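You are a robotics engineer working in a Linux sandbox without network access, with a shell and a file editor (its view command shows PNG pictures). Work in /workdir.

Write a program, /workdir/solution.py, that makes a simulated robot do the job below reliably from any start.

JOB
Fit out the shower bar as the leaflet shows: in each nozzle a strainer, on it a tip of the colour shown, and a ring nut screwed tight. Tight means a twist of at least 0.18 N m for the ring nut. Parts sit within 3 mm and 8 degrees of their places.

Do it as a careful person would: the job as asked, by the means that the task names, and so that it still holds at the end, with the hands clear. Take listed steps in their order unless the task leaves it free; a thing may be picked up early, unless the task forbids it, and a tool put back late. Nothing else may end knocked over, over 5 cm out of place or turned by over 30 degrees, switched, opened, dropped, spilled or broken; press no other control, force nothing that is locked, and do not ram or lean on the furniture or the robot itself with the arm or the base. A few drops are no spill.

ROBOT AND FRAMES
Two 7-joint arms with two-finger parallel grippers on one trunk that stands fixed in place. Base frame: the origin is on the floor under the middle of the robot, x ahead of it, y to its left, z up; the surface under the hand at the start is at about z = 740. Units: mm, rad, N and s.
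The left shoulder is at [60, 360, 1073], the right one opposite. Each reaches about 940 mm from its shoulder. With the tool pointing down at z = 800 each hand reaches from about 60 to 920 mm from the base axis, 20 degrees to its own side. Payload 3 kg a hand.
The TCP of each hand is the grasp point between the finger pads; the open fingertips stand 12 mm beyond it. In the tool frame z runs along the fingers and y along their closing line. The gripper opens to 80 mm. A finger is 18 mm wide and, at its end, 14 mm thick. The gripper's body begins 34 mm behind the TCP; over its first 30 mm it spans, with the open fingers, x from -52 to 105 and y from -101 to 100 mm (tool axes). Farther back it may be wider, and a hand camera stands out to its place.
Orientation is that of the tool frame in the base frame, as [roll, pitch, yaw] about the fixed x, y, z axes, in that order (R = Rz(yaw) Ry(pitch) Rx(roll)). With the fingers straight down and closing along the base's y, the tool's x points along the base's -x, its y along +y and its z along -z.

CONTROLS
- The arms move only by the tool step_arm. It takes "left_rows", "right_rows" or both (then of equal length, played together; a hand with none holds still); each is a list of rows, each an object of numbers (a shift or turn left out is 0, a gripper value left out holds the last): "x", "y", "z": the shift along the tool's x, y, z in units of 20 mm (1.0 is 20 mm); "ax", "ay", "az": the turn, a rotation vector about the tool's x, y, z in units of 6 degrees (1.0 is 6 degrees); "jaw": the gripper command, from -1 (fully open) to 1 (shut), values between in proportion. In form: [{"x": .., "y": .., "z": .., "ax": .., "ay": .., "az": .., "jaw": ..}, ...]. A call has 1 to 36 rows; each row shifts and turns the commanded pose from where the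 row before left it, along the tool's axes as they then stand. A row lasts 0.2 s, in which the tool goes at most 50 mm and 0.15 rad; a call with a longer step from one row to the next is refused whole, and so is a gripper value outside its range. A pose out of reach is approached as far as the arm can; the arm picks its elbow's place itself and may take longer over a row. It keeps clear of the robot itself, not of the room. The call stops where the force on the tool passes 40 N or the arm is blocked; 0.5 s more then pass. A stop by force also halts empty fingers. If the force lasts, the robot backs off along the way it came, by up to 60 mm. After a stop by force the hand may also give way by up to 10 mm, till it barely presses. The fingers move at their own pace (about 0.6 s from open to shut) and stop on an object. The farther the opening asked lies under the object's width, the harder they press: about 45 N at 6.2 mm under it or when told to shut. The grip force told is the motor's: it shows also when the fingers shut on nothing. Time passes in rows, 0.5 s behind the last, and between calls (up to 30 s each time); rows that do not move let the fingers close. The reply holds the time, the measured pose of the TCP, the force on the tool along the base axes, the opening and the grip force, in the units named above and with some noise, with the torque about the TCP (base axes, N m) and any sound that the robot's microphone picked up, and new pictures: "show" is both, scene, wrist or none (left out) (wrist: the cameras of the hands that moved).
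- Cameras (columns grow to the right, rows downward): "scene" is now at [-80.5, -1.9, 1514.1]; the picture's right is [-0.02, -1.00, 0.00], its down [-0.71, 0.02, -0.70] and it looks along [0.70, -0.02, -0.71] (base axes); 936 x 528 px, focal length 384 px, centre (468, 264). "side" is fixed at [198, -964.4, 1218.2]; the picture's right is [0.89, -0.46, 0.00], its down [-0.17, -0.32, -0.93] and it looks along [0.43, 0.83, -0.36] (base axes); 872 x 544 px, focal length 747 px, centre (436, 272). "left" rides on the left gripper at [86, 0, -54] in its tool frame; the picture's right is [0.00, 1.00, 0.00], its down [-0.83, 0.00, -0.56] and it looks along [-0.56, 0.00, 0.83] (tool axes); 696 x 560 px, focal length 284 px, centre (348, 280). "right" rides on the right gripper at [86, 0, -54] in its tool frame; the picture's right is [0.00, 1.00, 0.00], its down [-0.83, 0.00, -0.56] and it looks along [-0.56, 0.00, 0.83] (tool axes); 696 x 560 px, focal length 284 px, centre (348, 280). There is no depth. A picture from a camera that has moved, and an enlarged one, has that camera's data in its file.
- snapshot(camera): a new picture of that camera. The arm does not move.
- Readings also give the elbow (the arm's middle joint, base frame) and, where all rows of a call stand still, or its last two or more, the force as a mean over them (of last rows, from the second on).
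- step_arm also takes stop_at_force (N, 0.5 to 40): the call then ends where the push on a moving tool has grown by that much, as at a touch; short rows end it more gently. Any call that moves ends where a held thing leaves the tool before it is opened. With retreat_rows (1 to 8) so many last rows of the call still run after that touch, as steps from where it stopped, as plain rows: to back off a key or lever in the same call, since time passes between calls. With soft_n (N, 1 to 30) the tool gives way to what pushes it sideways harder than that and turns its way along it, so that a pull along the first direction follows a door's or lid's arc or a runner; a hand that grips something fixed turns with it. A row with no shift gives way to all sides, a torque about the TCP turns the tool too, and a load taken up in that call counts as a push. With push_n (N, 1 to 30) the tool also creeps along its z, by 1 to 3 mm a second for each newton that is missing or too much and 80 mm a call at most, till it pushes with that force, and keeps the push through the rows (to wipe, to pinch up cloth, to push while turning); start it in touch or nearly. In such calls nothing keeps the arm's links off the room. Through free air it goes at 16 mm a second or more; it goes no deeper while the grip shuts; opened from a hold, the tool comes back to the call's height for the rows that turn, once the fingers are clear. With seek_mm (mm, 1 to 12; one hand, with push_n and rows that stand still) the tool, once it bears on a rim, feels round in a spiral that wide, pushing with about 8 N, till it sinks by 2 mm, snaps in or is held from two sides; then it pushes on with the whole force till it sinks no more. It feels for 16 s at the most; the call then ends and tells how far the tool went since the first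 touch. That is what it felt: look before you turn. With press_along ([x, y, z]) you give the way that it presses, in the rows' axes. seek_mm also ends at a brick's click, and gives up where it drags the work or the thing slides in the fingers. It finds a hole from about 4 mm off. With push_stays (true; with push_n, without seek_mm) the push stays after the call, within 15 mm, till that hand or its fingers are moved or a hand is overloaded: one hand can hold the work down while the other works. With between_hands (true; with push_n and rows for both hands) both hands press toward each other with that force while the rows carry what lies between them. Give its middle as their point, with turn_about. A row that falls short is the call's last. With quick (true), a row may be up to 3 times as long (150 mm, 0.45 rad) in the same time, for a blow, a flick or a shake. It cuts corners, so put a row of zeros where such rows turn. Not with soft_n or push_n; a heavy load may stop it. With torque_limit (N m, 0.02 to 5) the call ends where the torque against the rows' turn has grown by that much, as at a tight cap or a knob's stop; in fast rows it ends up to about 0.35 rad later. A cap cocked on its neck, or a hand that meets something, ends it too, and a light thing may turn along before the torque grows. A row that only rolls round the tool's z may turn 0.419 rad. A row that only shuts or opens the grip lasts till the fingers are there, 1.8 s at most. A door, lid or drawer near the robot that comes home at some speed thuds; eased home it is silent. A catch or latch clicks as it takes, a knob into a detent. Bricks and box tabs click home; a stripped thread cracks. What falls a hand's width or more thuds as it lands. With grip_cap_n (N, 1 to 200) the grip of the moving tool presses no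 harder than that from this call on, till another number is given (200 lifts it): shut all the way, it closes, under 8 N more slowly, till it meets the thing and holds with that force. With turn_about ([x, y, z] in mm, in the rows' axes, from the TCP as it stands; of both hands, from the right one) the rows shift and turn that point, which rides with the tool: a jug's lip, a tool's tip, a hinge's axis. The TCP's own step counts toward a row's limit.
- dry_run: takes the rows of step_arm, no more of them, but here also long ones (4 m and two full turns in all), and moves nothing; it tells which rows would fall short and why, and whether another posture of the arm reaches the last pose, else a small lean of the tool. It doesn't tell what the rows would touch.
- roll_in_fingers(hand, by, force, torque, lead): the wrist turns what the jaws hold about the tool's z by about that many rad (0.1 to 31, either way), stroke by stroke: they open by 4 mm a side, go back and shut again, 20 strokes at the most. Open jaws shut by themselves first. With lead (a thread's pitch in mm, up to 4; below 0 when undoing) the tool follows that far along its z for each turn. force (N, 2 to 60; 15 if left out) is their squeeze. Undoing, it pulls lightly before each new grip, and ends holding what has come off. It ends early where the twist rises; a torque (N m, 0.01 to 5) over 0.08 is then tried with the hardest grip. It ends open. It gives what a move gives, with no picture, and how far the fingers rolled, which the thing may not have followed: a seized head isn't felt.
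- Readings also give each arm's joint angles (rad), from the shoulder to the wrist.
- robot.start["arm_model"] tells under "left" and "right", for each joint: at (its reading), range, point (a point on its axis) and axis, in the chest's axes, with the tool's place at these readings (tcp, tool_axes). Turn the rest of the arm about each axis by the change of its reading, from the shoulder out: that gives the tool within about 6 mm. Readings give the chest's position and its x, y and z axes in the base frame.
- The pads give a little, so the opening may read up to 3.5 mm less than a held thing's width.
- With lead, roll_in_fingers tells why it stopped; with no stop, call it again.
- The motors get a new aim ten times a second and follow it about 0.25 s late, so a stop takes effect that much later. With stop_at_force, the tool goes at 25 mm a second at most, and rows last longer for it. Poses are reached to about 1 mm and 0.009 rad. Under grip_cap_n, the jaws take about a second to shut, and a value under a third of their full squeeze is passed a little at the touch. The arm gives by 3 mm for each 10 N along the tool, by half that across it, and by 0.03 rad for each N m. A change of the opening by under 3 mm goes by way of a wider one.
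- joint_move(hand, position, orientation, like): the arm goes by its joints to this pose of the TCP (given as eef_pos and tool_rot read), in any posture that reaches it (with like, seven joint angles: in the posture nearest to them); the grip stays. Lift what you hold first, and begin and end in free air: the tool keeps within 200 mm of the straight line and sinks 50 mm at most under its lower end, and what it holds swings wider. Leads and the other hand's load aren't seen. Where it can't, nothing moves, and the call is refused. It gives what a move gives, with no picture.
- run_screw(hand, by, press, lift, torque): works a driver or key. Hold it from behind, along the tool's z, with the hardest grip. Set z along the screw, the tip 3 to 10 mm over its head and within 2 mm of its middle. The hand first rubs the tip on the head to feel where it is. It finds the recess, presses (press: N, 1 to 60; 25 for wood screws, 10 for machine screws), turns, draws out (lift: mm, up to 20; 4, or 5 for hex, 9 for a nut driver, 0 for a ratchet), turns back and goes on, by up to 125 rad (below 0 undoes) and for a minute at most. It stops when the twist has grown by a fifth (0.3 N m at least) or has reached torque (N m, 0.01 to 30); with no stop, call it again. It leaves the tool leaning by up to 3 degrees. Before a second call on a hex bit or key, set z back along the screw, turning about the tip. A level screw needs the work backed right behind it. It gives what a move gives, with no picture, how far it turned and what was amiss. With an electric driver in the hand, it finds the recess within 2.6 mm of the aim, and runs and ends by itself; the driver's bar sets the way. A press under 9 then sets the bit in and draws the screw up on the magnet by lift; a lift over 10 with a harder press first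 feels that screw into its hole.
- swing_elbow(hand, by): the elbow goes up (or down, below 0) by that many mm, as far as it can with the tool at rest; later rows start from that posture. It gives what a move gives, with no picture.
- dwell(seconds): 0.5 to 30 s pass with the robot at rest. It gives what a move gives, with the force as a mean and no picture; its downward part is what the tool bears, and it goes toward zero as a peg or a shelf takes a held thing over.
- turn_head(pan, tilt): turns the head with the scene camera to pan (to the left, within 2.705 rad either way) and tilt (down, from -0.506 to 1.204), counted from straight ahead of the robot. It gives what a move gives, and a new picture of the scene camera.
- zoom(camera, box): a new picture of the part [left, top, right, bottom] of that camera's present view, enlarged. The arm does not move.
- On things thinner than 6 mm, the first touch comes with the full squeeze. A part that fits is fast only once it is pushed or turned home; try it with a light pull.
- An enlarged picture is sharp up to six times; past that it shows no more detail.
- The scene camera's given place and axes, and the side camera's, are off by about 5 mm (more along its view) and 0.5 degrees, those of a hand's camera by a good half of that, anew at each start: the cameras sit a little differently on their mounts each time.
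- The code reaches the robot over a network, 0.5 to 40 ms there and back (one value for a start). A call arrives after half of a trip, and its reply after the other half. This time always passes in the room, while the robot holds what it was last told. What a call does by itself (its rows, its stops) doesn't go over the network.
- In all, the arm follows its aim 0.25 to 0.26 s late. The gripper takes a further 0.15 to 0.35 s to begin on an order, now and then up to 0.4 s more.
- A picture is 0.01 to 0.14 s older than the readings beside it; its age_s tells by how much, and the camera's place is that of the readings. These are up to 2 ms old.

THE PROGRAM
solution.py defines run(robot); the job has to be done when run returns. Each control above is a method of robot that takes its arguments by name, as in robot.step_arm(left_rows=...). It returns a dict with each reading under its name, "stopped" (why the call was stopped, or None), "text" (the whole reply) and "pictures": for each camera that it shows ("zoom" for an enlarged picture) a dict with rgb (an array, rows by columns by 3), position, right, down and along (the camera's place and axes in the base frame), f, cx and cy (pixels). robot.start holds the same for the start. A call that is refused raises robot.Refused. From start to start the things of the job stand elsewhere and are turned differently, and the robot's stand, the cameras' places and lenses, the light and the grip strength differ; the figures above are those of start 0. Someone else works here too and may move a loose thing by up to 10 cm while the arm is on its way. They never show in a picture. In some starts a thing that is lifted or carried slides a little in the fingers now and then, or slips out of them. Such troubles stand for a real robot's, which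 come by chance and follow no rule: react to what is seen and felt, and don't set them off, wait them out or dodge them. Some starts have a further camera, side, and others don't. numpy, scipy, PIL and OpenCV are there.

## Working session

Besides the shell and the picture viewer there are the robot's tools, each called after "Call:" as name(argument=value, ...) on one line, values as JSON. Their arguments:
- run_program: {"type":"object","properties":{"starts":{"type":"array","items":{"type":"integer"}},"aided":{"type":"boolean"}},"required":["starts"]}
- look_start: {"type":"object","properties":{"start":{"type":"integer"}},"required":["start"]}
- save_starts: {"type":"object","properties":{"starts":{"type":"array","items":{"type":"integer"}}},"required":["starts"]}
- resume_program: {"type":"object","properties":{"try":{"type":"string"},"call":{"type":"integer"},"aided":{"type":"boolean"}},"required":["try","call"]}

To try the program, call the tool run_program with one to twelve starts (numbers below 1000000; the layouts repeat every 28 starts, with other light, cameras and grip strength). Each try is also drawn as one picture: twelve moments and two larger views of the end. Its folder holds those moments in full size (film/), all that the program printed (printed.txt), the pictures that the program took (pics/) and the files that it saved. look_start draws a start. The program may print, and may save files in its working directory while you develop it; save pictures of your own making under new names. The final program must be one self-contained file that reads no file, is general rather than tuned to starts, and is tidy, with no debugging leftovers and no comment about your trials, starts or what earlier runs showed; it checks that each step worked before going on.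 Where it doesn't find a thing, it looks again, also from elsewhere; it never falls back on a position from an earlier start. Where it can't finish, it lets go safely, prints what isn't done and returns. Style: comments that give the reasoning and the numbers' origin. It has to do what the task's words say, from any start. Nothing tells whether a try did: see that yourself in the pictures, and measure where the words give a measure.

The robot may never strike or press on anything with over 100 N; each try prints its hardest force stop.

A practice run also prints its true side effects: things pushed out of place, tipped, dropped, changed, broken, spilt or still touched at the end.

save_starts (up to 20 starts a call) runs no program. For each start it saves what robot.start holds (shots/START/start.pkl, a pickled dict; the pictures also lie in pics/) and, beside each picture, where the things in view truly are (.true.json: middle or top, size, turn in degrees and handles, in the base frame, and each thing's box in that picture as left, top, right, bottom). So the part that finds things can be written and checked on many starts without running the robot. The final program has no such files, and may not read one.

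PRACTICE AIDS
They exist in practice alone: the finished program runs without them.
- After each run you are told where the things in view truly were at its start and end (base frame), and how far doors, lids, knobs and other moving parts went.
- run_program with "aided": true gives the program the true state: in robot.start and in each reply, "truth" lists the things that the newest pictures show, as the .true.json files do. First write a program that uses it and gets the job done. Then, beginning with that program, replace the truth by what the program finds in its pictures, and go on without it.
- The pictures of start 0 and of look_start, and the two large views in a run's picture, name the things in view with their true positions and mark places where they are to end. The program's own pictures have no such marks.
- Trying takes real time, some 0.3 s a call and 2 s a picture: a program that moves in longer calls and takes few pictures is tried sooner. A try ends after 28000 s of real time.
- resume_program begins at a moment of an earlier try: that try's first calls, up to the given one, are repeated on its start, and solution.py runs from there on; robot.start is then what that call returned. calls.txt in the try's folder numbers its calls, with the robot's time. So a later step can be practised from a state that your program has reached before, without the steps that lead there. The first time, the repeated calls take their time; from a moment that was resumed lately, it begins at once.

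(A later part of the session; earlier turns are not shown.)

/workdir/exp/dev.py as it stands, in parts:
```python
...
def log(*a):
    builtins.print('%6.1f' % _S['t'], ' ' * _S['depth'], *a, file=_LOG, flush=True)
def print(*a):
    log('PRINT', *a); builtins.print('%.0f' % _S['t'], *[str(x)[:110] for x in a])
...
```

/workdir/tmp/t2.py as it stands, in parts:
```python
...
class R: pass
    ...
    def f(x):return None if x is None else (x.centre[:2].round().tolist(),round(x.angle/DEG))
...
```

Call:
run_program(starts=[30,1,40,35,39,10,62,69], aided=true)

```text
start 30: the program ran to its end; ended at 1149 s after 762 calls; force stops 0; side effects: none; picture: runs/026_start30/film.png
truly, at the start (base frame, mm): nozzle strainer middle [776.0, 202.0, 758.0], turned -45.0 degrees; nozzle tip middle [540.0, 180.0, 751.0], turned -32.0 degrees; nozzle strainer middle [722.0, 168.0, 758.0], turned 45.0 degrees; nozzle tip middle [565.0, -136.0, 751.0], turned 68.0 degrees; nozzle strainer middle [623.0, 321.0, 758.0], turned 172.0 degrees; nozzle tip middle [663.0, -349.0, 751.0], turned -44.0 degrees; nozzle strainer middle [680.0, -163.0, 758.0], turned -14.0 degrees; nozzle tip middle [617.0, -67.0, 751.0], turned -114.0 degrees; nozzle strainer middle [628.0, 29.0, 758.0], turned -176.0 degrees; nozzle tip middle [747.0, -147.0, 751.0], turned 2.0 degrees; ring nut middle [714.0, -45.0, 753.0], turned 93.0 degrees; ring nut middle [776.0, -345.0, 753.0], turned 164.0 degrees; ring nut middle [577.0, -6.0, 753.0], turned 12.0 degrees; ring nut middle [715.0, -434.0, 753.0], turned 161.0 degrees; ring nut middle [612.0, -209.0, 753.0], turned -108.0 degrees; strainer holder middle [660.0, 165.0, 747.0], turned -90.0 degrees
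truly, at the end (base frame, mm): nozzle strainer middle [769.0, 70.0, 804.0], turned -47.0 degrees; nozzle tip middle [769.0, 70.0, 828.0], turned -35.0 degrees; nozzle strainer middle [770.0, 0.0, 804.0], turned 28.0 degrees; nozzle tip middle [769.0, -139.0, 828.0], turned 53.0 degrees; nozzle strainer middle [771.0, -70.0, 804.0], turned -87.0 degrees; nozzle tip middle [770.0, -70.0, 828.0], turned -33.0 degrees; nozzle strainer middle [770.0, -210.0, 804.0], turned -18.0 degrees; nozzle tip middle [770.0, 0.0, 828.0], turned -118.0 degrees; nozzle strainer middle [770.0, -140.0, 804.0], turned 168.0 degrees; nozzle tip middle [770.0, -210.0, 828.0], turned -14.0 degrees; ring nut middle [770.0, 0.0, 812.0], turned -136.0 degrees; ring nut middle [825.0, -284.0, 753.0], turned 44.0 degrees; ring nut middle [770.0, 70.0, 812.0], turned 9.0 degrees; ring nut middle [770.0, -210.0, 812.0], turned 155.0 degrees; ring nut middle [770.0, -70.0, 812.0], turned -126.0 degrees; strainer holder middle [660.0, 165.0, 747.0], turned -90.0 degrees
186 the strainer is no longer in the fingers as it was
406 the red tip is no longer in the fingers as it was
688 stopped in row 7 (right hand): the held thing left the tool; the commanded pose is now the measured one
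842 the ring nut is no longer in the fingers as it was
1140 Stopping: no hand can get at a ring nut
1149 Not done (nozzles from the right): no ring nut on nozzle 2

start 1: the program ran to its end; ended at 1425 s after 941 calls; force stops 0; side effects: none; picture: runs/026_start1/film.png
truly, at the start (base frame, mm): nozzle strainer middle [718.0, 113.0, 758.0], turned -118.0 degrees; nozzle tip middle [628.0, -276.0, 751.0], turned -133.0 degrees; nozzle strainer middle [607.0, -137.0, 758.0], turned 107.0 degrees; nozzle tip middle [559.0, -74.0, 751.0], turned -8.0 degrees; nozzle strainer middle [646.0, -69.0, 758.0], turned -49.0 degrees; nozzle tip middle [681.0, -159.0, 751.0], turned 88.0 degrees; nozzle strainer middle [787.0, 129.0, 758.0], turned 69.0 degrees; nozzle tip middle [645.0, -576.0, 751.0], turned -178.0 degrees; nozzle strainer middle [706.0, -25.0, 758.0], turned 113.0 degrees; nozzle tip middle [716.0, -393.0, 751.0], turned 121.0 degrees; ring nut middle [601.0, -476.0, 753.0], turned 9.0 degrees; ring nut middle [692.0, -258.0, 753.0], turned 96.0 degrees; ring nut middle [664.0, -470.0, 753.0], turned 56.0 degrees; ring nut middle [508.0, -376.0, 753.0], turned 30.0 degrees; ring nut middle [801.0, -388.0, 753.0], turned 165.0 degrees; strainer holder middle [660.0, 115.0, 747.0], turned -90.0 degrees
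truly, at the end (base frame, mm): nozzle strainer middle [771.0, -50.0, 804.0], turned -137.0 degrees; nozzle tip middle [770.0, 20.0, 828.0], turned -125.0 degrees; nozzle strainer middle [770.0, -259.0, 804.0], turned 104.0 degrees; nozzle tip middle [771.0, -50.0, 828.0], turned -13.0 degrees; nozzle strainer middle [770.0, -190.0, 804.0], turned 79.0 degrees; nozzle tip middle [771.0, -120.0, 828.0], turned 102.0 degrees; nozzle strainer middle [770.0, 20.0, 804.0], turned 96.0 degrees; nozzle tip middle [770.0, -190.0, 828.0], turned -105.0 degrees; nozzle strainer middle [770.0, -119.0, 804.0], turned 132.0 degrees; nozzle tip middle [770.0, -259.0, 828.0], turned 118.0 degrees; ring nut middle [770.0, -190.0, 812.0], turned -7.0 degrees; ring nut middle [770.0, 20.0, 812.0], turned 92.0 degrees; ring nut middle [770.0, -260.0, 812.0], turned 69.0 degrees; ring nut middle [770.0, -50.0, 812.0], turned 39.0 degrees; ring nut middle [770.0, -120.0, 812.0], turned 176.0 degrees; strainer holder middle [660.0, 115.0, 747.0], turned -90.0 degrees
152 the strainer is no longer in the fingers as it was
227 stopped in row 11 (right hand): the held thing left the tool; the commanded pose is now the measured one
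465 the yellow tip is no longer in the fingers as it was
535 stopped in row 9 (right hand): the held thing left the tool; the commanded pose is now the measured one
674 the ring nut is no longer in the fingers as it was
1425 The shower bar is fitted out.

start 40: the program ran to its end; ended at 1654 s after 1145 calls; force stops 0; side effects: none; picture: runs/026_start40/film.png
truly, at the start (base frame, mm): nozzle strainer middle [785.0, 45.0, 758.0], turned -101.0 degrees; nozzle tip middle [662.0, 15.0, 751.0], turned 128.0 degrees; nozzle strainer middle [814.0, 151.0, 758.0], turned -62.0 degrees; nozzle tip middle [889.0, 94.0, 751.0], turned 86.0 degrees; nozzle strainer middle [725.0, -2.0, 758.0], turned -171.0 degrees; nozzle tip middle [610.0, -119.0, 751.0], turned 175.0 degrees; nozzle strainer middle [670.0, -141.0, 758.0], turned 120.0 degrees; nozzle tip middle [636.0, -53.0, 751.0], turned 48.0 degrees; nozzle strainer middle [631.0, -238.0, 758.0], turned 8.0 degrees; nozzle tip middle [754.0, -142.0, 751.0], turned 163.0 degrees; ring nut middle [896.0, -71.0, 753.0], turned 146.0 degrees; ring nut middle [676.0, -397.0, 753.0], turned 98.0 degrees; ring nut middle [834.0, -432.0, 753.0], turned -15.0 degrees; ring nut middle [742.0, -383.0, 753.0], turned 176.0 degrees; ring nut middle [708.0, -303.0, 753.0], turned 85.0 degrees; strainer holder middle [710.0, 165.0, 747.0], turned -90.0 degrees
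truly, at the end (base frame, mm): nozzle strainer middle [820.0, 0.0, 804.0], turned 120.0 degrees; nozzle tip middle [821.0, 70.0, 828.0], turned 137.0 degrees; nozzle tip middle [820.0, 0.0, 828.0], turned -119.0 degrees; nozzle strainer middle [821.0, -69.0, 804.0], turned 172.0 degrees; nozzle tip middle [821.0, -69.0, 828.0], turned 156.0 degrees; nozzle strainer middle [820.0, -140.0, 804.0], turned 118.0 degrees; nozzle tip middle [820.0, -140.0, 828.0], turned 20.0 degrees; nozzle strainer middle [820.0, -210.0, 804.0], turned 9.0 degrees; nozzle tip middle [820.0, -210.0, 828.0], turned 171.0 degrees; ring nut middle [820.0, 70.0, 812.0], turned -103.0 degrees; ring nut middle [820.0, -140.0, 812.0], turned 87.0 degrees; ring nut middle [820.0, -210.0, 812.0], turned -20.0 degrees; ring nut middle [820.0, -70.0, 812.0], turned -171.0 degrees; ring nut middle [820.0, 0.0, 812.0], turned 98.0 degrees; strainer holder middle [710.0, 165.0, 747.0], turned -90.0 degrees
158 the yellow tip is not between the fingers
377 the strainer is no longer in the fingers as it was
654 the yellow tip is no longer in the fingers as it was
1057 the ring nut is no longer in the fingers as it was
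1654 The shower bar is fitted out.

start 35: the program ran to its end; ended at 454 s after 325 calls; force stops 0; side effects: sb strainer2 is still touched; picture: runs/026_start35/film.png
truly, at the start (base frame, mm): nozzle strainer middle [690.0, 244.0, 758.0], turned -92.0 degrees; nozzle tip middle [546.0, 88.0, 751.0], turned 98.0 degrees; nozzle strainer middle [740.0, 14.0, 758.0], turned 30.0 degrees; nozzle tip middle [736.0, -43.0, 751.0], turned 161.0 degrees; nozzle strainer middle [803.0, 218.0, 758.0], turned 24.0 degrees; nozzle tip middle [537.0, 29.0, 751.0], turned -46.0 degrees; nozzle strainer middle [691.0, 300.0, 758.0], turned -105.0 degrees; nozzle tip middle [537.0, -95.0, 751.0], turned 79.0 degrees; nozzle strainer middle [575.0, 270.0, 758.0], turned -28.0 degrees; nozzle tip middle [546.0, 162.0, 751.0], turned -173.0 degrees; ring nut middle [662.0, -177.0, 753.0], turned -55.0 degrees; ring nut middle [664.0, -45.0, 753.0], turned -146.0 degrees; ring nut middle [608.0, -248.0, 753.0], turned -39.0 degrees; ring nut middle [822.0, -37.0, 753.0], turned -53.0 degrees; ring nut middle [695.0, -115.0, 753.0], turned -162.0 degrees; strainer holder middle [665.0, 117.0, 747.0], turned -96.0 degrees
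truly, at the end (base frame, mm): nozzle strainer middle [770.0, -70.0, 804.0], turned -17.0 degrees; nozzle tip middle [546.0, 88.0, 751.0], turned 98.0 degrees; nozzle strainer middle [770.0, -209.0, 804.0], turned 0.0 degrees; nozzle tip middle [432.0, 118.0, 751.0], turned 161.0 degrees; nozzle strainer middle [542.0, 467.0, 977.0], turned -77.0 degrees; nozzle tip middle [537.0, 29.0, 751.0], turned -46.0 degrees; nozzle strainer middle [770.0, 70.0, 804.0], turned -138.0 degrees; nozzle tip middle [537.0, -95.0, 751.0], turned 79.0 degrees; nozzle strainer middle [770.0, 0.0, 804.0], turned -43.0 degrees; nozzle tip middle [546.0, 162.0, 751.0], turned -173.0 degrees; ring nut middle [662.0, -177.0, 753.0], turned -55.0 degrees; ring nut middle [664.0, -45.0, 753.0], turned -146.0 degrees; ring nut middle [608.0, -248.0, 753.0], turned -39.0 degrees; ring nut middle [520.0, -181.0, 753.0], turned 36.0 degrees; ring nut middle [695.0, -115.0, 753.0], turned -162.0 degrees; strainer holder middle [665.0, 117.0, 747.0], turned -96.0 degrees
383 the strainer is no longer in the fingers as it was
443 Stopping: no room to put a part down
445 While standing back: no room to put a part down
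454 Not done (nozzles from the right): no strainer on nozzle 2, no red tip on nozzle 1, no red tip on nozzle 5, no

start 39: the program ran to its end; ended at 1433 s after 942 calls; force stops 0; side effects: none; picture: runs/026_start39/film.png
truly, at the start (base frame, mm): nozzle strainer middle [550.0, 361.0, 758.0], turned -28.0 degrees; nozzle tip middle [725.0, -9.0, 751.0], turned -7.0 degrees; nozzle strainer middle [587.0, 265.0, 758.0], turned 143.0 degrees; nozzle tip middle [689.0, -135.0, 751.0], turned 143.0 degrees; nozzle strainer middle [742.0, 71.0, 758.0], turned 17.0 degrees; nozzle tip middle [675.0, -240.0, 751.0], turned 117.0 degrees; nozzle strainer middle [527.0, -72.0, 758.0], turned -107.0 degrees; nozzle tip middle [814.0, -2.0, 751.0], turned 150.0 degrees; nozzle strainer middle [755.0, 269.0, 758.0], turned 60.0 degrees; nozzle tip middle [551.0, -265.0, 751.0], turned -17.0 degrees; ring nut middle [840.0, -123.0, 753.0], turned -120.0 degrees; ring nut middle [608.0, -217.0, 753.0], turned -159.0 degrees; ring nut middle [670.0, -78.0, 753.0], turned 152.0 degrees; ring nut middle [558.0, -390.0, 753.0], turned -148.0 degrees; ring nut middle [771.0, -317.0, 753.0], turned 68.0 degrees; strainer holder middle [660.0, 215.0, 747.0], turned -90.0 degrees
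truly, at the end (base frame, mm): nozzle strainer middle [770.0, -20.0, 804.0], turned 96.0 degrees; nozzle tip middle [770.0, 121.0, 828.0], turned -10.0 degrees; nozzle strainer middle [770.0, 51.0, 804.0], turned 129.0 degrees; nozzle tip middle [770.0, -90.0, 828.0], turned 160.0 degrees; nozzle strainer middle [770.0, -89.0, 804.0], turned -15.0 degrees; nozzle tip middle [770.0, -20.0, 828.0], turned 129.0 degrees; nozzle strainer middle [771.0, -159.0, 804.0], turned -122.0 degrees; nozzle tip middle [770.0, 50.0, 828.0], turned 146.0 degrees; nozzle strainer middle [770.0, 121.0, 804.0], turned 58.0 degrees; nozzle tip middle [771.0, -160.0, 828.0], turned -19.0 degrees; ring nut middle [770.0, 50.0, 812.0], turned -107.0 degrees; ring nut middle [770.0, -20.0, 812.0], turned -162.0 degrees; ring nut middle [770.0, 120.0, 812.0], turned 149.0 degrees; ring nut middle [770.0, -160.0, 812.0], turned -124.0 degrees; ring nut middle [770.0, -90.0, 812.0], turned 80.0 degrees; strainer holder middle [660.0, 215.0, 747.0], turned -90.0 degrees
315 the strainer is no longer in the fingers as it was
580 the yellow tip is no longer in the fingers as it was
711 the ring nut is no longer in the fingers as it was
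1433 The shower bar is fitted out.

start 10: the program ran to its end; ended at 1485 s after 934 calls; force stops 0; side effects: none; picture: runs/026_start10/film.png
truly, at the start (base frame, mm): nozzle strainer middle [587.0, 239.0, 758.0], turned 90.0 degrees; nozzle tip middle [572.0, -32.0, 751.0], turned 37.0 degrees; nozzle strainer middle [730.0, 260.0, 758.0], turned 48.0 degrees; nozzle tip middle [731.0, 74.0, 751.0], turned -169.0 degrees; nozzle strainer middle [584.0, 91.0, 758.0], turned -132.0 degrees; nozzle tip middle [704.0, -38.0, 751.0], turned -130.0 degrees; nozzle strainer middle [605.0, 357.0, 758.0], turned 152.0 degrees; nozzle tip middle [863.0, 2.0, 751.0], turned 137.0 degrees; nozzle strainer middle [819.0, 34.0, 758.0], turned 92.0 degrees; nozzle tip middle [593.0, 47.0, 751.0], turned 67.0 degrees; ring nut middle [626.0, -220.0, 753.0], turned 102.0 degrees; ring nut middle [639.0, -154.0, 753.0], turned -164.0 degrees; ring nut middle [745.0, -417.0, 753.0], turned -126.0 degrees; ring nut middle [532.0, -166.0, 753.0], turned -178.0 degrees; ring nut middle [726.0, -92.0, 753.0], turned 22.0 degrees; strainer holder middle [660.0, 265.0, 747.0], turned -90.0 degrees
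truly, at the end (base frame, mm): nozzle strainer middle [769.0, 100.0, 804.0], turned 90.0 degrees; nozzle tip middle [770.0, -110.0, 828.0], turned 17.0 degrees; nozzle strainer middle [769.0, 170.0, 804.0], turned 48.0 degrees; nozzle tip middle [771.0, -40.0, 828.0], turned 82.0 degrees; nozzle strainer middle [770.0, -40.0, 804.0], turned -166.0 degrees; nozzle tip middle [770.0, 30.0, 828.0], turned -104.0 degrees; nozzle strainer middle [770.0, 30.0, 804.0], turned -50.0 degrees; nozzle tip middle [769.0, 100.0, 828.0], turned 129.0 degrees; nozzle strainer middle [770.0, -110.0, 804.0], turned 98.0 degrees; nozzle tip middle [769.0, 170.0, 828.0], turned -79.0 degrees; ring nut middle [770.0, -40.0, 812.0], turned 100.0 degrees; ring nut middle [770.0, 100.0, 812.0], turned -152.0 degrees; ring nut middle [770.0, -110.0, 812.0], turned -130.0 degrees; ring nut middle [770.0, 30.0, 812.0], turned 179.0 degrees; ring nut middle [770.0, 170.0, 812.0], turned 35.0 degrees; strainer holder middle [660.0, 265.0, 747.0], turned -90.0 degrees
123 the strainer is not between the fingers
340 the strainer is no longer in the fingers as it was
612 the red tip is no longer in the fingers as it was
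1072 the ring nut is no longer in the fingers as it was
1485 The shower bar is fitted out.

start 62: the program ran to its end; ended at 1431 s after 909 calls; force stops 0; side effects: none; picture: runs/026_start62/film.png
truly, at the start (base frame, mm): nozzle strainer middle [712.0, 164.0, 758.0], turned 169.0 degrees; nozzle tip middle [768.0, -296.0, 751.0], turned 76.0 degrees; nozzle strainer middle [707.0, -95.0, 758.0], turned 128.0 degrees; nozzle tip middle [475.0, 32.0, 751.0], turned 22.0 degrees; nozzle strainer middle [566.0, 91.0, 758.0], turned -168.0 degrees; nozzle tip middle [689.0, -139.0, 751.0], turned 102.0 degrees; nozzle strainer middle [660.0, -47.0, 758.0], turned 53.0 degrees; nozzle tip middle [592.0, -41.0, 751.0], turned -91.0 degrees; nozzle strainer middle [801.0, 209.0, 758.0], turned -97.0 degrees; nozzle tip middle [822.0, -113.0, 751.0], turned 24.0 degrees; ring nut middle [611.0, -440.0, 753.0], turned -24.0 degrees; ring nut middle [687.0, -191.0, 753.0], turned 162.0 degrees; ring nut middle [741.0, -396.0, 753.0], turned -4.0 degrees; ring nut middle [462.0, -101.0, 753.0], turned -173.0 degrees; ring nut middle [587.0, -286.0, 753.0], turned -152.0 degrees; strainer holder middle [660.0, 215.0, 747.0], turned -90.0 degrees
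truly, at the end (base frame, mm): nozzle strainer middle [770.0, 51.0, 804.0], turned 151.0 degrees; nozzle tip middle [770.0, -159.0, 828.0], turned 0.0 degrees; nozzle strainer middle [770.0, -159.0, 804.0], turned -53.0 degrees; nozzle tip middle [770.0, 50.0, 828.0], turned 31.0 degrees; nozzle strainer middle [770.0, -20.0, 804.0], turned 177.0 degrees; nozzle tip middle [770.0, -19.0, 828.0], turned 97.0 degrees; nozzle strainer middle [770.0, -90.0, 804.0], turned 36.0 degrees; nozzle tip middle [770.0, -90.0, 828.0], turned -109.0 degrees; nozzle tip middle [770.0, 121.0, 828.0], turned 44.0 degrees; ring nut middle [770.0, -160.0, 812.0], turned -28.0 degrees; ring nut middle [770.0, -20.0, 812.0], turned 84.0 degrees; ring nut middle [770.0, -90.0, 812.0], turned -6.0 degrees; ring nut middle [770.0, 120.0, 812.0], turned -157.0 degrees; ring nut middle [770.0, 50.0, 812.0], turned 118.0 degrees; strainer holder middle [660.0, 215.0, 747.0], turned -90.0 degrees
181 the strainer is no longer in the fingers as it was
303 the red tip is no longer in the fingers as it was
633 the ring nut is no longer in the fingers as it was
1431 The shower bar is fitted out.

start 69: the program ran to its end; ended at 1542 s after 1027 calls; force stops 0; side effects: none; picture: runs/026_start69/film.png
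truly, at the start (base frame, mm): nozzle strainer middle [590.0, -66.0, 758.0], turned -116.0 degrees; nozzle tip middle [851.0, -159.0, 751.0], turned -105.0 degrees; nozzle strainer middle [482.0, -148.0, 758.0], turned -111.0 degrees; nozzle tip middle [717.0, -219.0, 751.0], turned 116.0 degrees; nozzle strainer middle [731.0, 189.0, 758.0], turned 1.0 degrees; nozzle tip middle [676.0, -171.0, 751.0], turned 87.0 degrees; nozzle strainer middle [535.0, -166.0, 758.0], turned 116.0 degrees; nozzle strainer middle [858.0, 81.0, 758.0], turned 73.0 degrees; nozzle tip middle [741.0, -128.0, 751.0], turned 93.0 degrees; ring nut middle [827.0, -513.0, 753.0], turned -103.0 degrees; ring nut middle [647.0, -226.0, 753.0], turned 71.0 degrees; ring nut middle [680.0, -300.0, 753.0], turned 45.0 degrees; ring nut middle [856.0, -359.0, 753.0], turned -117.0 degrees; ring nut middle [807.0, -448.0, 753.0], turned -50.0 degrees; strainer holder middle [660.0, 65.0, 747.0], turned -90.0 degrees
truly, at the end (base frame, mm): nozzle strainer middle [771.0, -240.0, 804.0], turned -133.0 degrees; nozzle tip middle [769.0, -30.0, 828.0], turned -112.0 degrees; nozzle strainer middle [770.0, -309.0, 804.0], turned -141.0 degrees; nozzle tip middle [771.0, -240.0, 828.0], turned -54.0 degrees; nozzle strainer middle [770.0, -30.0, 804.0], turned -16.0 degrees; nozzle tip middle [770.0, -170.0, 828.0], turned 79.0 degrees; nozzle strainer middle [770.0, -100.0, 804.0], turned -77.0 degrees; nozzle tip middle [771.0, -100.0, 828.0], turned -42.0 degrees; nozzle strainer middle [770.0, -170.0, 804.0], turned -51.0 degrees; nozzle tip middle [770.0, -310.0, 828.0], turned 35.0 degrees; ring nut middle [770.0, -310.0, 812.0], turned -89.0 degrees; ring nut middle [770.0, -30.0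, 812.0], turned 69.0 degrees; ring nut middle [770.0, -100.0, 812.0], turned 40.0 degrees; ring nut middle [770.0, -170.0, 812.0], turned -92.0 degrees; ring nut middle [770.0, -240.0, 812.0], turned -53.0 degrees; strainer holder middle [660.0, 65.0, 747.0], turned -90.0 degrees
201 the strainer is no longer in the fingers as it was
458 the strainer does not go onto nozzle 3
569 the red tip is no longer in the fingers as it was
1348 the ring nut is no longer in the fingers as it was
1542 Not done (nozzles from the right): nut 1 is not tight
```

```bash
cd /workdir && python3 - <<'E'
import re,glob
for d in sorted(glob.glob('runs/026_start*')):
    out=[];first=None
    for l in open(d+'/log.txt'):
        w=l.split()
        if len(w)<2: continue
        if w[1]=='screw': first=None; out.append('|')
        if w[1]=='TWISTS':
            m=sorted(float(x.split(':')[1]) for x in w[4:]); out.append('g%.0f n%d t%.2f/%.2f'%(float(w[3]),len(m),m[-3] if len(m)>2 else 0,m[-1]))
        if w[1]=='RIBS':
            a=float(w[2]); tr=float(w[4]) if w[4]!='err' else None
            if first is None: first=(a,tr)
            else: out.append('x=%.0f(%s)'%((first[0]-a)%30, '%.0f'%((first[1]-tr+180)%360-180) if tr is not None and first[1] is not None else '?'))
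    print(d[5:],*out)
E
grep -n "screw 0" -A40 runs/026_start69/log.txt | grep -E "TWISTS|RIBS|screw|torque" | cut -c1-420 | head -24
```

```text
026_start1 | g23 n23 t0.38/0.58 x=22(21) | g24 n12 t0.36/0.54 x=19(19) | g23 n14 t0.34/0.50 x=19(19) | g24 n6 t0.42/0.57 x=0(0) g23 n20 t0.38/0.49 x=19(19) | g23 n6 t0.48/0.57 x=29(0) g22 n27 t0.38/0.53 x=24(20)
026_start10 | g30 n17 t0.37/0.52 x=19(18) | g29 n11 t0.39/0.45 x=18(20) | g30 n13 t0.39/0.44 x=20(19) | g30 n14 t0.34/0.39 x=18(18) | g30 n26 t0.39/0.45 x=19(18)
026_start30 | g22 n21 t0.38/0.52 x=21(21) | g22 n15 t0.39/0.41 x=21(20) | g22 n13 t0.36/0.43 x=19(18) | g22 n12 t0.35/0.47 x=16(18)
026_start35
026_start39 | g28 n11 t0.35/0.43 x=15(15) | g28 n12 t0.36/0.47 x=18(17) | g29 n12 t0.36/0.47 x=18(18) | g29 n17 t0.12/0.14 g28 n14 t0.34/0.42 x=17(17) | g28 n20 t0.35/0.54 x=18(17)
026_start40 | g36 n22 t0.38/0.44 x=20(20) | g35 n20 t0.52/0.75 x=26(25) | g36 n13 t0.35/0.39 x=21(20) | g36 n19 t0.53/0.73 x=23(23) | g36 n8 t0.48/0.55 x=0(0) g36 n6 t0.23/0.86 x=0(0) g37 n6 t0.23/0.98 x=0(0) g36 n16 t0.44/0.69 x=21(21)
026_start62 | g29 n21 t0.35/0.46 x=18(18) | g29 n13 t0.35/0.52 x=20(19) | g27 n13 t0.27/0.69 x=0(1) g29 n8 t0.46/0.54 x=0(1) g28 n4 t0.26/0.66 x=0(1) g29 n17 t0.50/0.68 x=0(1) | g28 n14 t0.39/0.52 x=18(17) | g29 n8 t0.24/0.71 x=1(1) g26 n13 t0.32/0.66 x=1(1) g29 n13 t0.31/0.66 x=1(1) g29 n13 t0.38/0.68 x=1(1)
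026_start69 | g32 n10 t0.25/0.83 x=0(0) g32 n10 t0.25/0.69 x=0(0) g32 n10 t0.21/0.72 x=1(0) g32 n10 t0.23/0.74 x=0(0) | g32 n28 t0.48/0.54 x=20(20) | g29 n22 t0.34/0.48 x=19(19) | g30 n17 t0.40/0.53 x=18(20) | g32 n19 t0.35/0.40 x=15(16)
303: 732.4  screw 0
306- 740.3   RIBS 1 true -89.0 err 0.0 z 803.0
310- 753.4   play 35 {'torque_limit': 0.14} [ 770.6 -308.3  823.1] y-91 l0 err [-0.2  0.3 -0.4] w 36.1 g 12.7 F [ 1.7  0.1 -4.2] M [ 0.01 -0.04 -0.05] 
314- 776.1   play 35 {'torque_limit': 0.14} [ 770.6 -308.1  822. ] y-91 l0 err [-0.2  1.5  4.1] w 36.5 g 13.3 F [-4.1 -0.3  0.6] M [-0.03 -0.05  0.  ] 
318- 793.8   play 35 {'torque_limit': 0.14} [ 769.5 -309.3  821.4] y39 l-0 err [-1.3 -0.7  4.7] w 35.2 g 15.6 F [-1.  -1.6  0.4] M [ 0.02 -0.02 -0.04] stopped in row 21 (right hand): the torque grew by the amount asked; the commanded po
322- 815.5   TWISTS g 31.9 -73:0.05 -75:0.04 -77:0.05 -80:0.04 -81:0.06 -83:0.25 -85:0.25 -87:0.23 -89:0.39 -89:0.83
326- 824.9   RIBS 1 true -89.0 err 0.0 z 798.8
330- 847.0   TWISTS g 32.1 -80:0.03 -82:0.02 -84:0.05 -85:0.25 -85:0.09 -85:0.11 -86:0.25 -88:0.22 -89:0.42 -89:0.69
334- 852.7   RIBS 1 true -89.0 err 0.0 z 798.5
338- 875.5   TWISTS g 31.8 -80:-0.01 -82:0.06 -84:0.00 -86:0.10 -86:0.21 -86:0.07 -86:0.05 -87:0.13 -89:0.50 -89:0.72
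342- 881.4   RIBS 0 true -89.0 err -1.0 z 798.7
```

```bash
cd /workdir && awk '$1>350' runs/026_start35/log.txt | grep -v "NUTYAW\|swing" | cut -c1-200 | head -50
```

```text
 355.5   route l [768.8 -69.3 870.1] y-30 l14 err [-0.6 -1.9  0.5] q [ 0.6  1.1 -0.1  1.   0.2  0.9 -0. ] elb -14 wall 434
 355.5   #31 check_grip green [768.7 -71.1 838.7] t0.8 d [ 0.23 -0.11 -0.05] s 0.42 truth [ 1.4 -1.1  0.1] t0
 355.5   #32 fit steel [769.  -69.4 808. ] t0.1 d [-0.18  0.21  0.01] s 0.48 
 361.3   play 19 {'stop_at_force': 8.0} [769.  -70.1 823.2] y-30 l13 err [ 0.3 -0.5 -0.9] w 20.9 g 17.3 F [ 0.9 -0.4  0.1] M [-0.01 -0.01 -0.01] 
 361.3   let_go
 363.6   #33 fit green [768.6 -69.7 785.5] t0.2 d [-0.44  0.34 -0.02] s 0.61 truth [ 1.4 -0.4  0.4] t0
 363.6  fetch Move(6.6 left green [801.5 219.6 740. ] t0.0 pick [801.5 219.6 773. ] y-30 l28 op 36 put [ 769.6 -139.6  824.5] y-30 l28 noz 1)
 367.5   route l [801.5 219.6 866.8] y-30 l28 err [ 0.5 -0.7 -0.4] q [ 0.1  0.7  0.1  1.7  0.4  0.3 -0.7] elb -1 wall 298
 369.1   #34 fetch green [801.1 218.9 740. ] t0.1 d [ 0.42 -0.13 -0.01] s 0.55 truth [ 1.9 -0.9 -0.1] t0
 375.4   play 1 {'grip_cap_n': 20} [801.5 219.1 773.6] y-29 l28 err [0.5 0.2 0.6] w 20.9 g 17.8 F [0.  0.3 0.2] M [-0.04  0.04  0.  ] 
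 375.4   #35 fetch green [801.3 219.5 739.9] t0.2 d [ 0.24  0.63 -0.1 ] s 0.40 truth [ 1.7 -1.5 -0. ] t0
 376.8  fit
 376.8   DROP at row 0 of 10
 382.8   route l [ 769.8 -139.7  871.8] y-30 l28 err [-0.6 -1.6 -0.7] q [ 0.7  1.1 -0.2  0.9  0.2  0.6  0.1] elb -15 wall 460
 382.8   #36 check_grip green [ 767.2 -139.2  836.4] t4.4 d [-1.62  1.34 -1.08] s 0.04 truth [  1.7 -68.9 -50.5] t0
 382.8  PRINT the strainer is no longer in the fingers as it was
 382.8  free_hands
 388.5  search
 395.4   route l [530. 468. 980.] y0 l0 err [1.  1.9 0. ] q [ 0.4 -0.1 -0.6  2.4 -0.1  0.8 -0.2] elb 11 wall 233
 399.2   route r [ 769.3 -141.2 1000. ] y17 l0 err [ 2.3 -0.4 -4.3] q [ 0.4  0.7 -0.1  1.2  0.1  1.2 -0. ] elb 11 wall 889
 399.2   update + green[826. 211.]/3 -
 399.2  fetch Move(6.6 left green [826.2 211.2 740. ] t0.0 pick [826.2 211.2 773. ] y15 l28 op 36 put [ 769.6 -139.6  824.5] y-30 l28 noz 1)
 402.6   route r [ 530. -480.  980.] y0 l0 err [ 0.4 -3.2 -0.2] q [ 0.1 -0.1 -0.3  2.4 -0.   0.8 -0.2] elb -6 wall 1000
 407.6   route l [826.2 211.2 866.8] y15 l28 err [ 0.2  0.3 -1.7] q [ 0.6  0.9 -0.5  1.5  0.3  0.4  0.4] elb -72 wall 400
 409.2   #37 fetch green [816.2 223.6 740. ] t0.0 d [-5.47  0.96  0.  ] s 0.12 truth [ 9.8  1.4 -8.2] t81
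 409.2   examine green [821.7 222.7 740. ] t0.0
 416.1    route l [821.7 222.7 868. ] y-55 l-7 err [ 0.3 -0.6 -0.2] q [ 0.3  1.1 -0.2  0.9  0.1  1.3 -0.8] elb -11 wall 333
 420.8    route l [821.7 222.7 868. ] y35 l-7 err [ 0.3 -1.  -0.4] q [ 0.3  1.1 -0.3  0.8  0.4  1.3  0.6] elb -22 wall 330
 420.8    #38 examine green [816.1 223.1 738.9] t0.7 d [-5.54  0.46 -1.1 ] s 0.12 truth [ 9.7  1.8 -7.1] t81
 420.8    any_pose green [806.6 220.7 747.6] t80.9 [0.96 0.23 0.16] s 0.48
 420.8  fetch Move(24.3 left green [806.6 220.7 747.6] t80.9 pick [833.5 227.2 755.7] y-167 l-12 op 36 put None noz None)
 433.4   route l [833.5 227.2 865.6] y-167 l-12 err [-1.  -1.2 -1.3] q [ 0.1  0.9  0.2  1.3 -0.3  0.8 -2.5] elb 28 wall 288
 433.4   update + - black[678. -77.]
 435.0   #39 fetch green [807.3 221.2 747.6] t80.7 d [ 0.68  0.49 -0.04] s 0.50 truth [ 1.2 -0.4 -0.5] t81
 441.4   play 1 {'grip_cap_n': 20} [833.9 228.  754.7] y-167 l-12 err [ 0.4  0.8 -1. ] w 20.9 g 17.2 F [-0.2 -0.2  0.3] M [-0.02  0.02  0.04] 
 441.4   #40 fetch green [807.3 222.  747.7] t81.0 d [0.65 1.32 0.06] s 0.54 truth [ 1.2 -1.  -0.6] t81
 442.9  put_down
 442.9  PRINT Stopping: no room to put a part down
 442.9  stand_back
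 442.9   free_hands
 445.1    put_down
 445.1   PRINT While standing back: no room to put a part down
 454.2   route l [530. 468. 980.] y0 l0 err [ 0.6 -0.1 -0.6] q [ 0.1 -0.1 -0.3  2.4 -0.   0.8 -0.2] elb 7 wall 236
 454.2  PRINT Not done (nozzles from the right): no strainer on nozzle 2, no red tip on nozzle 1, no red tip on nozzle 5, no yellow tip on nozzle 2, no yellow tip on nozzle 4, no blue tip on nozzle 3,
 454.2  real 469 cpu 49
```

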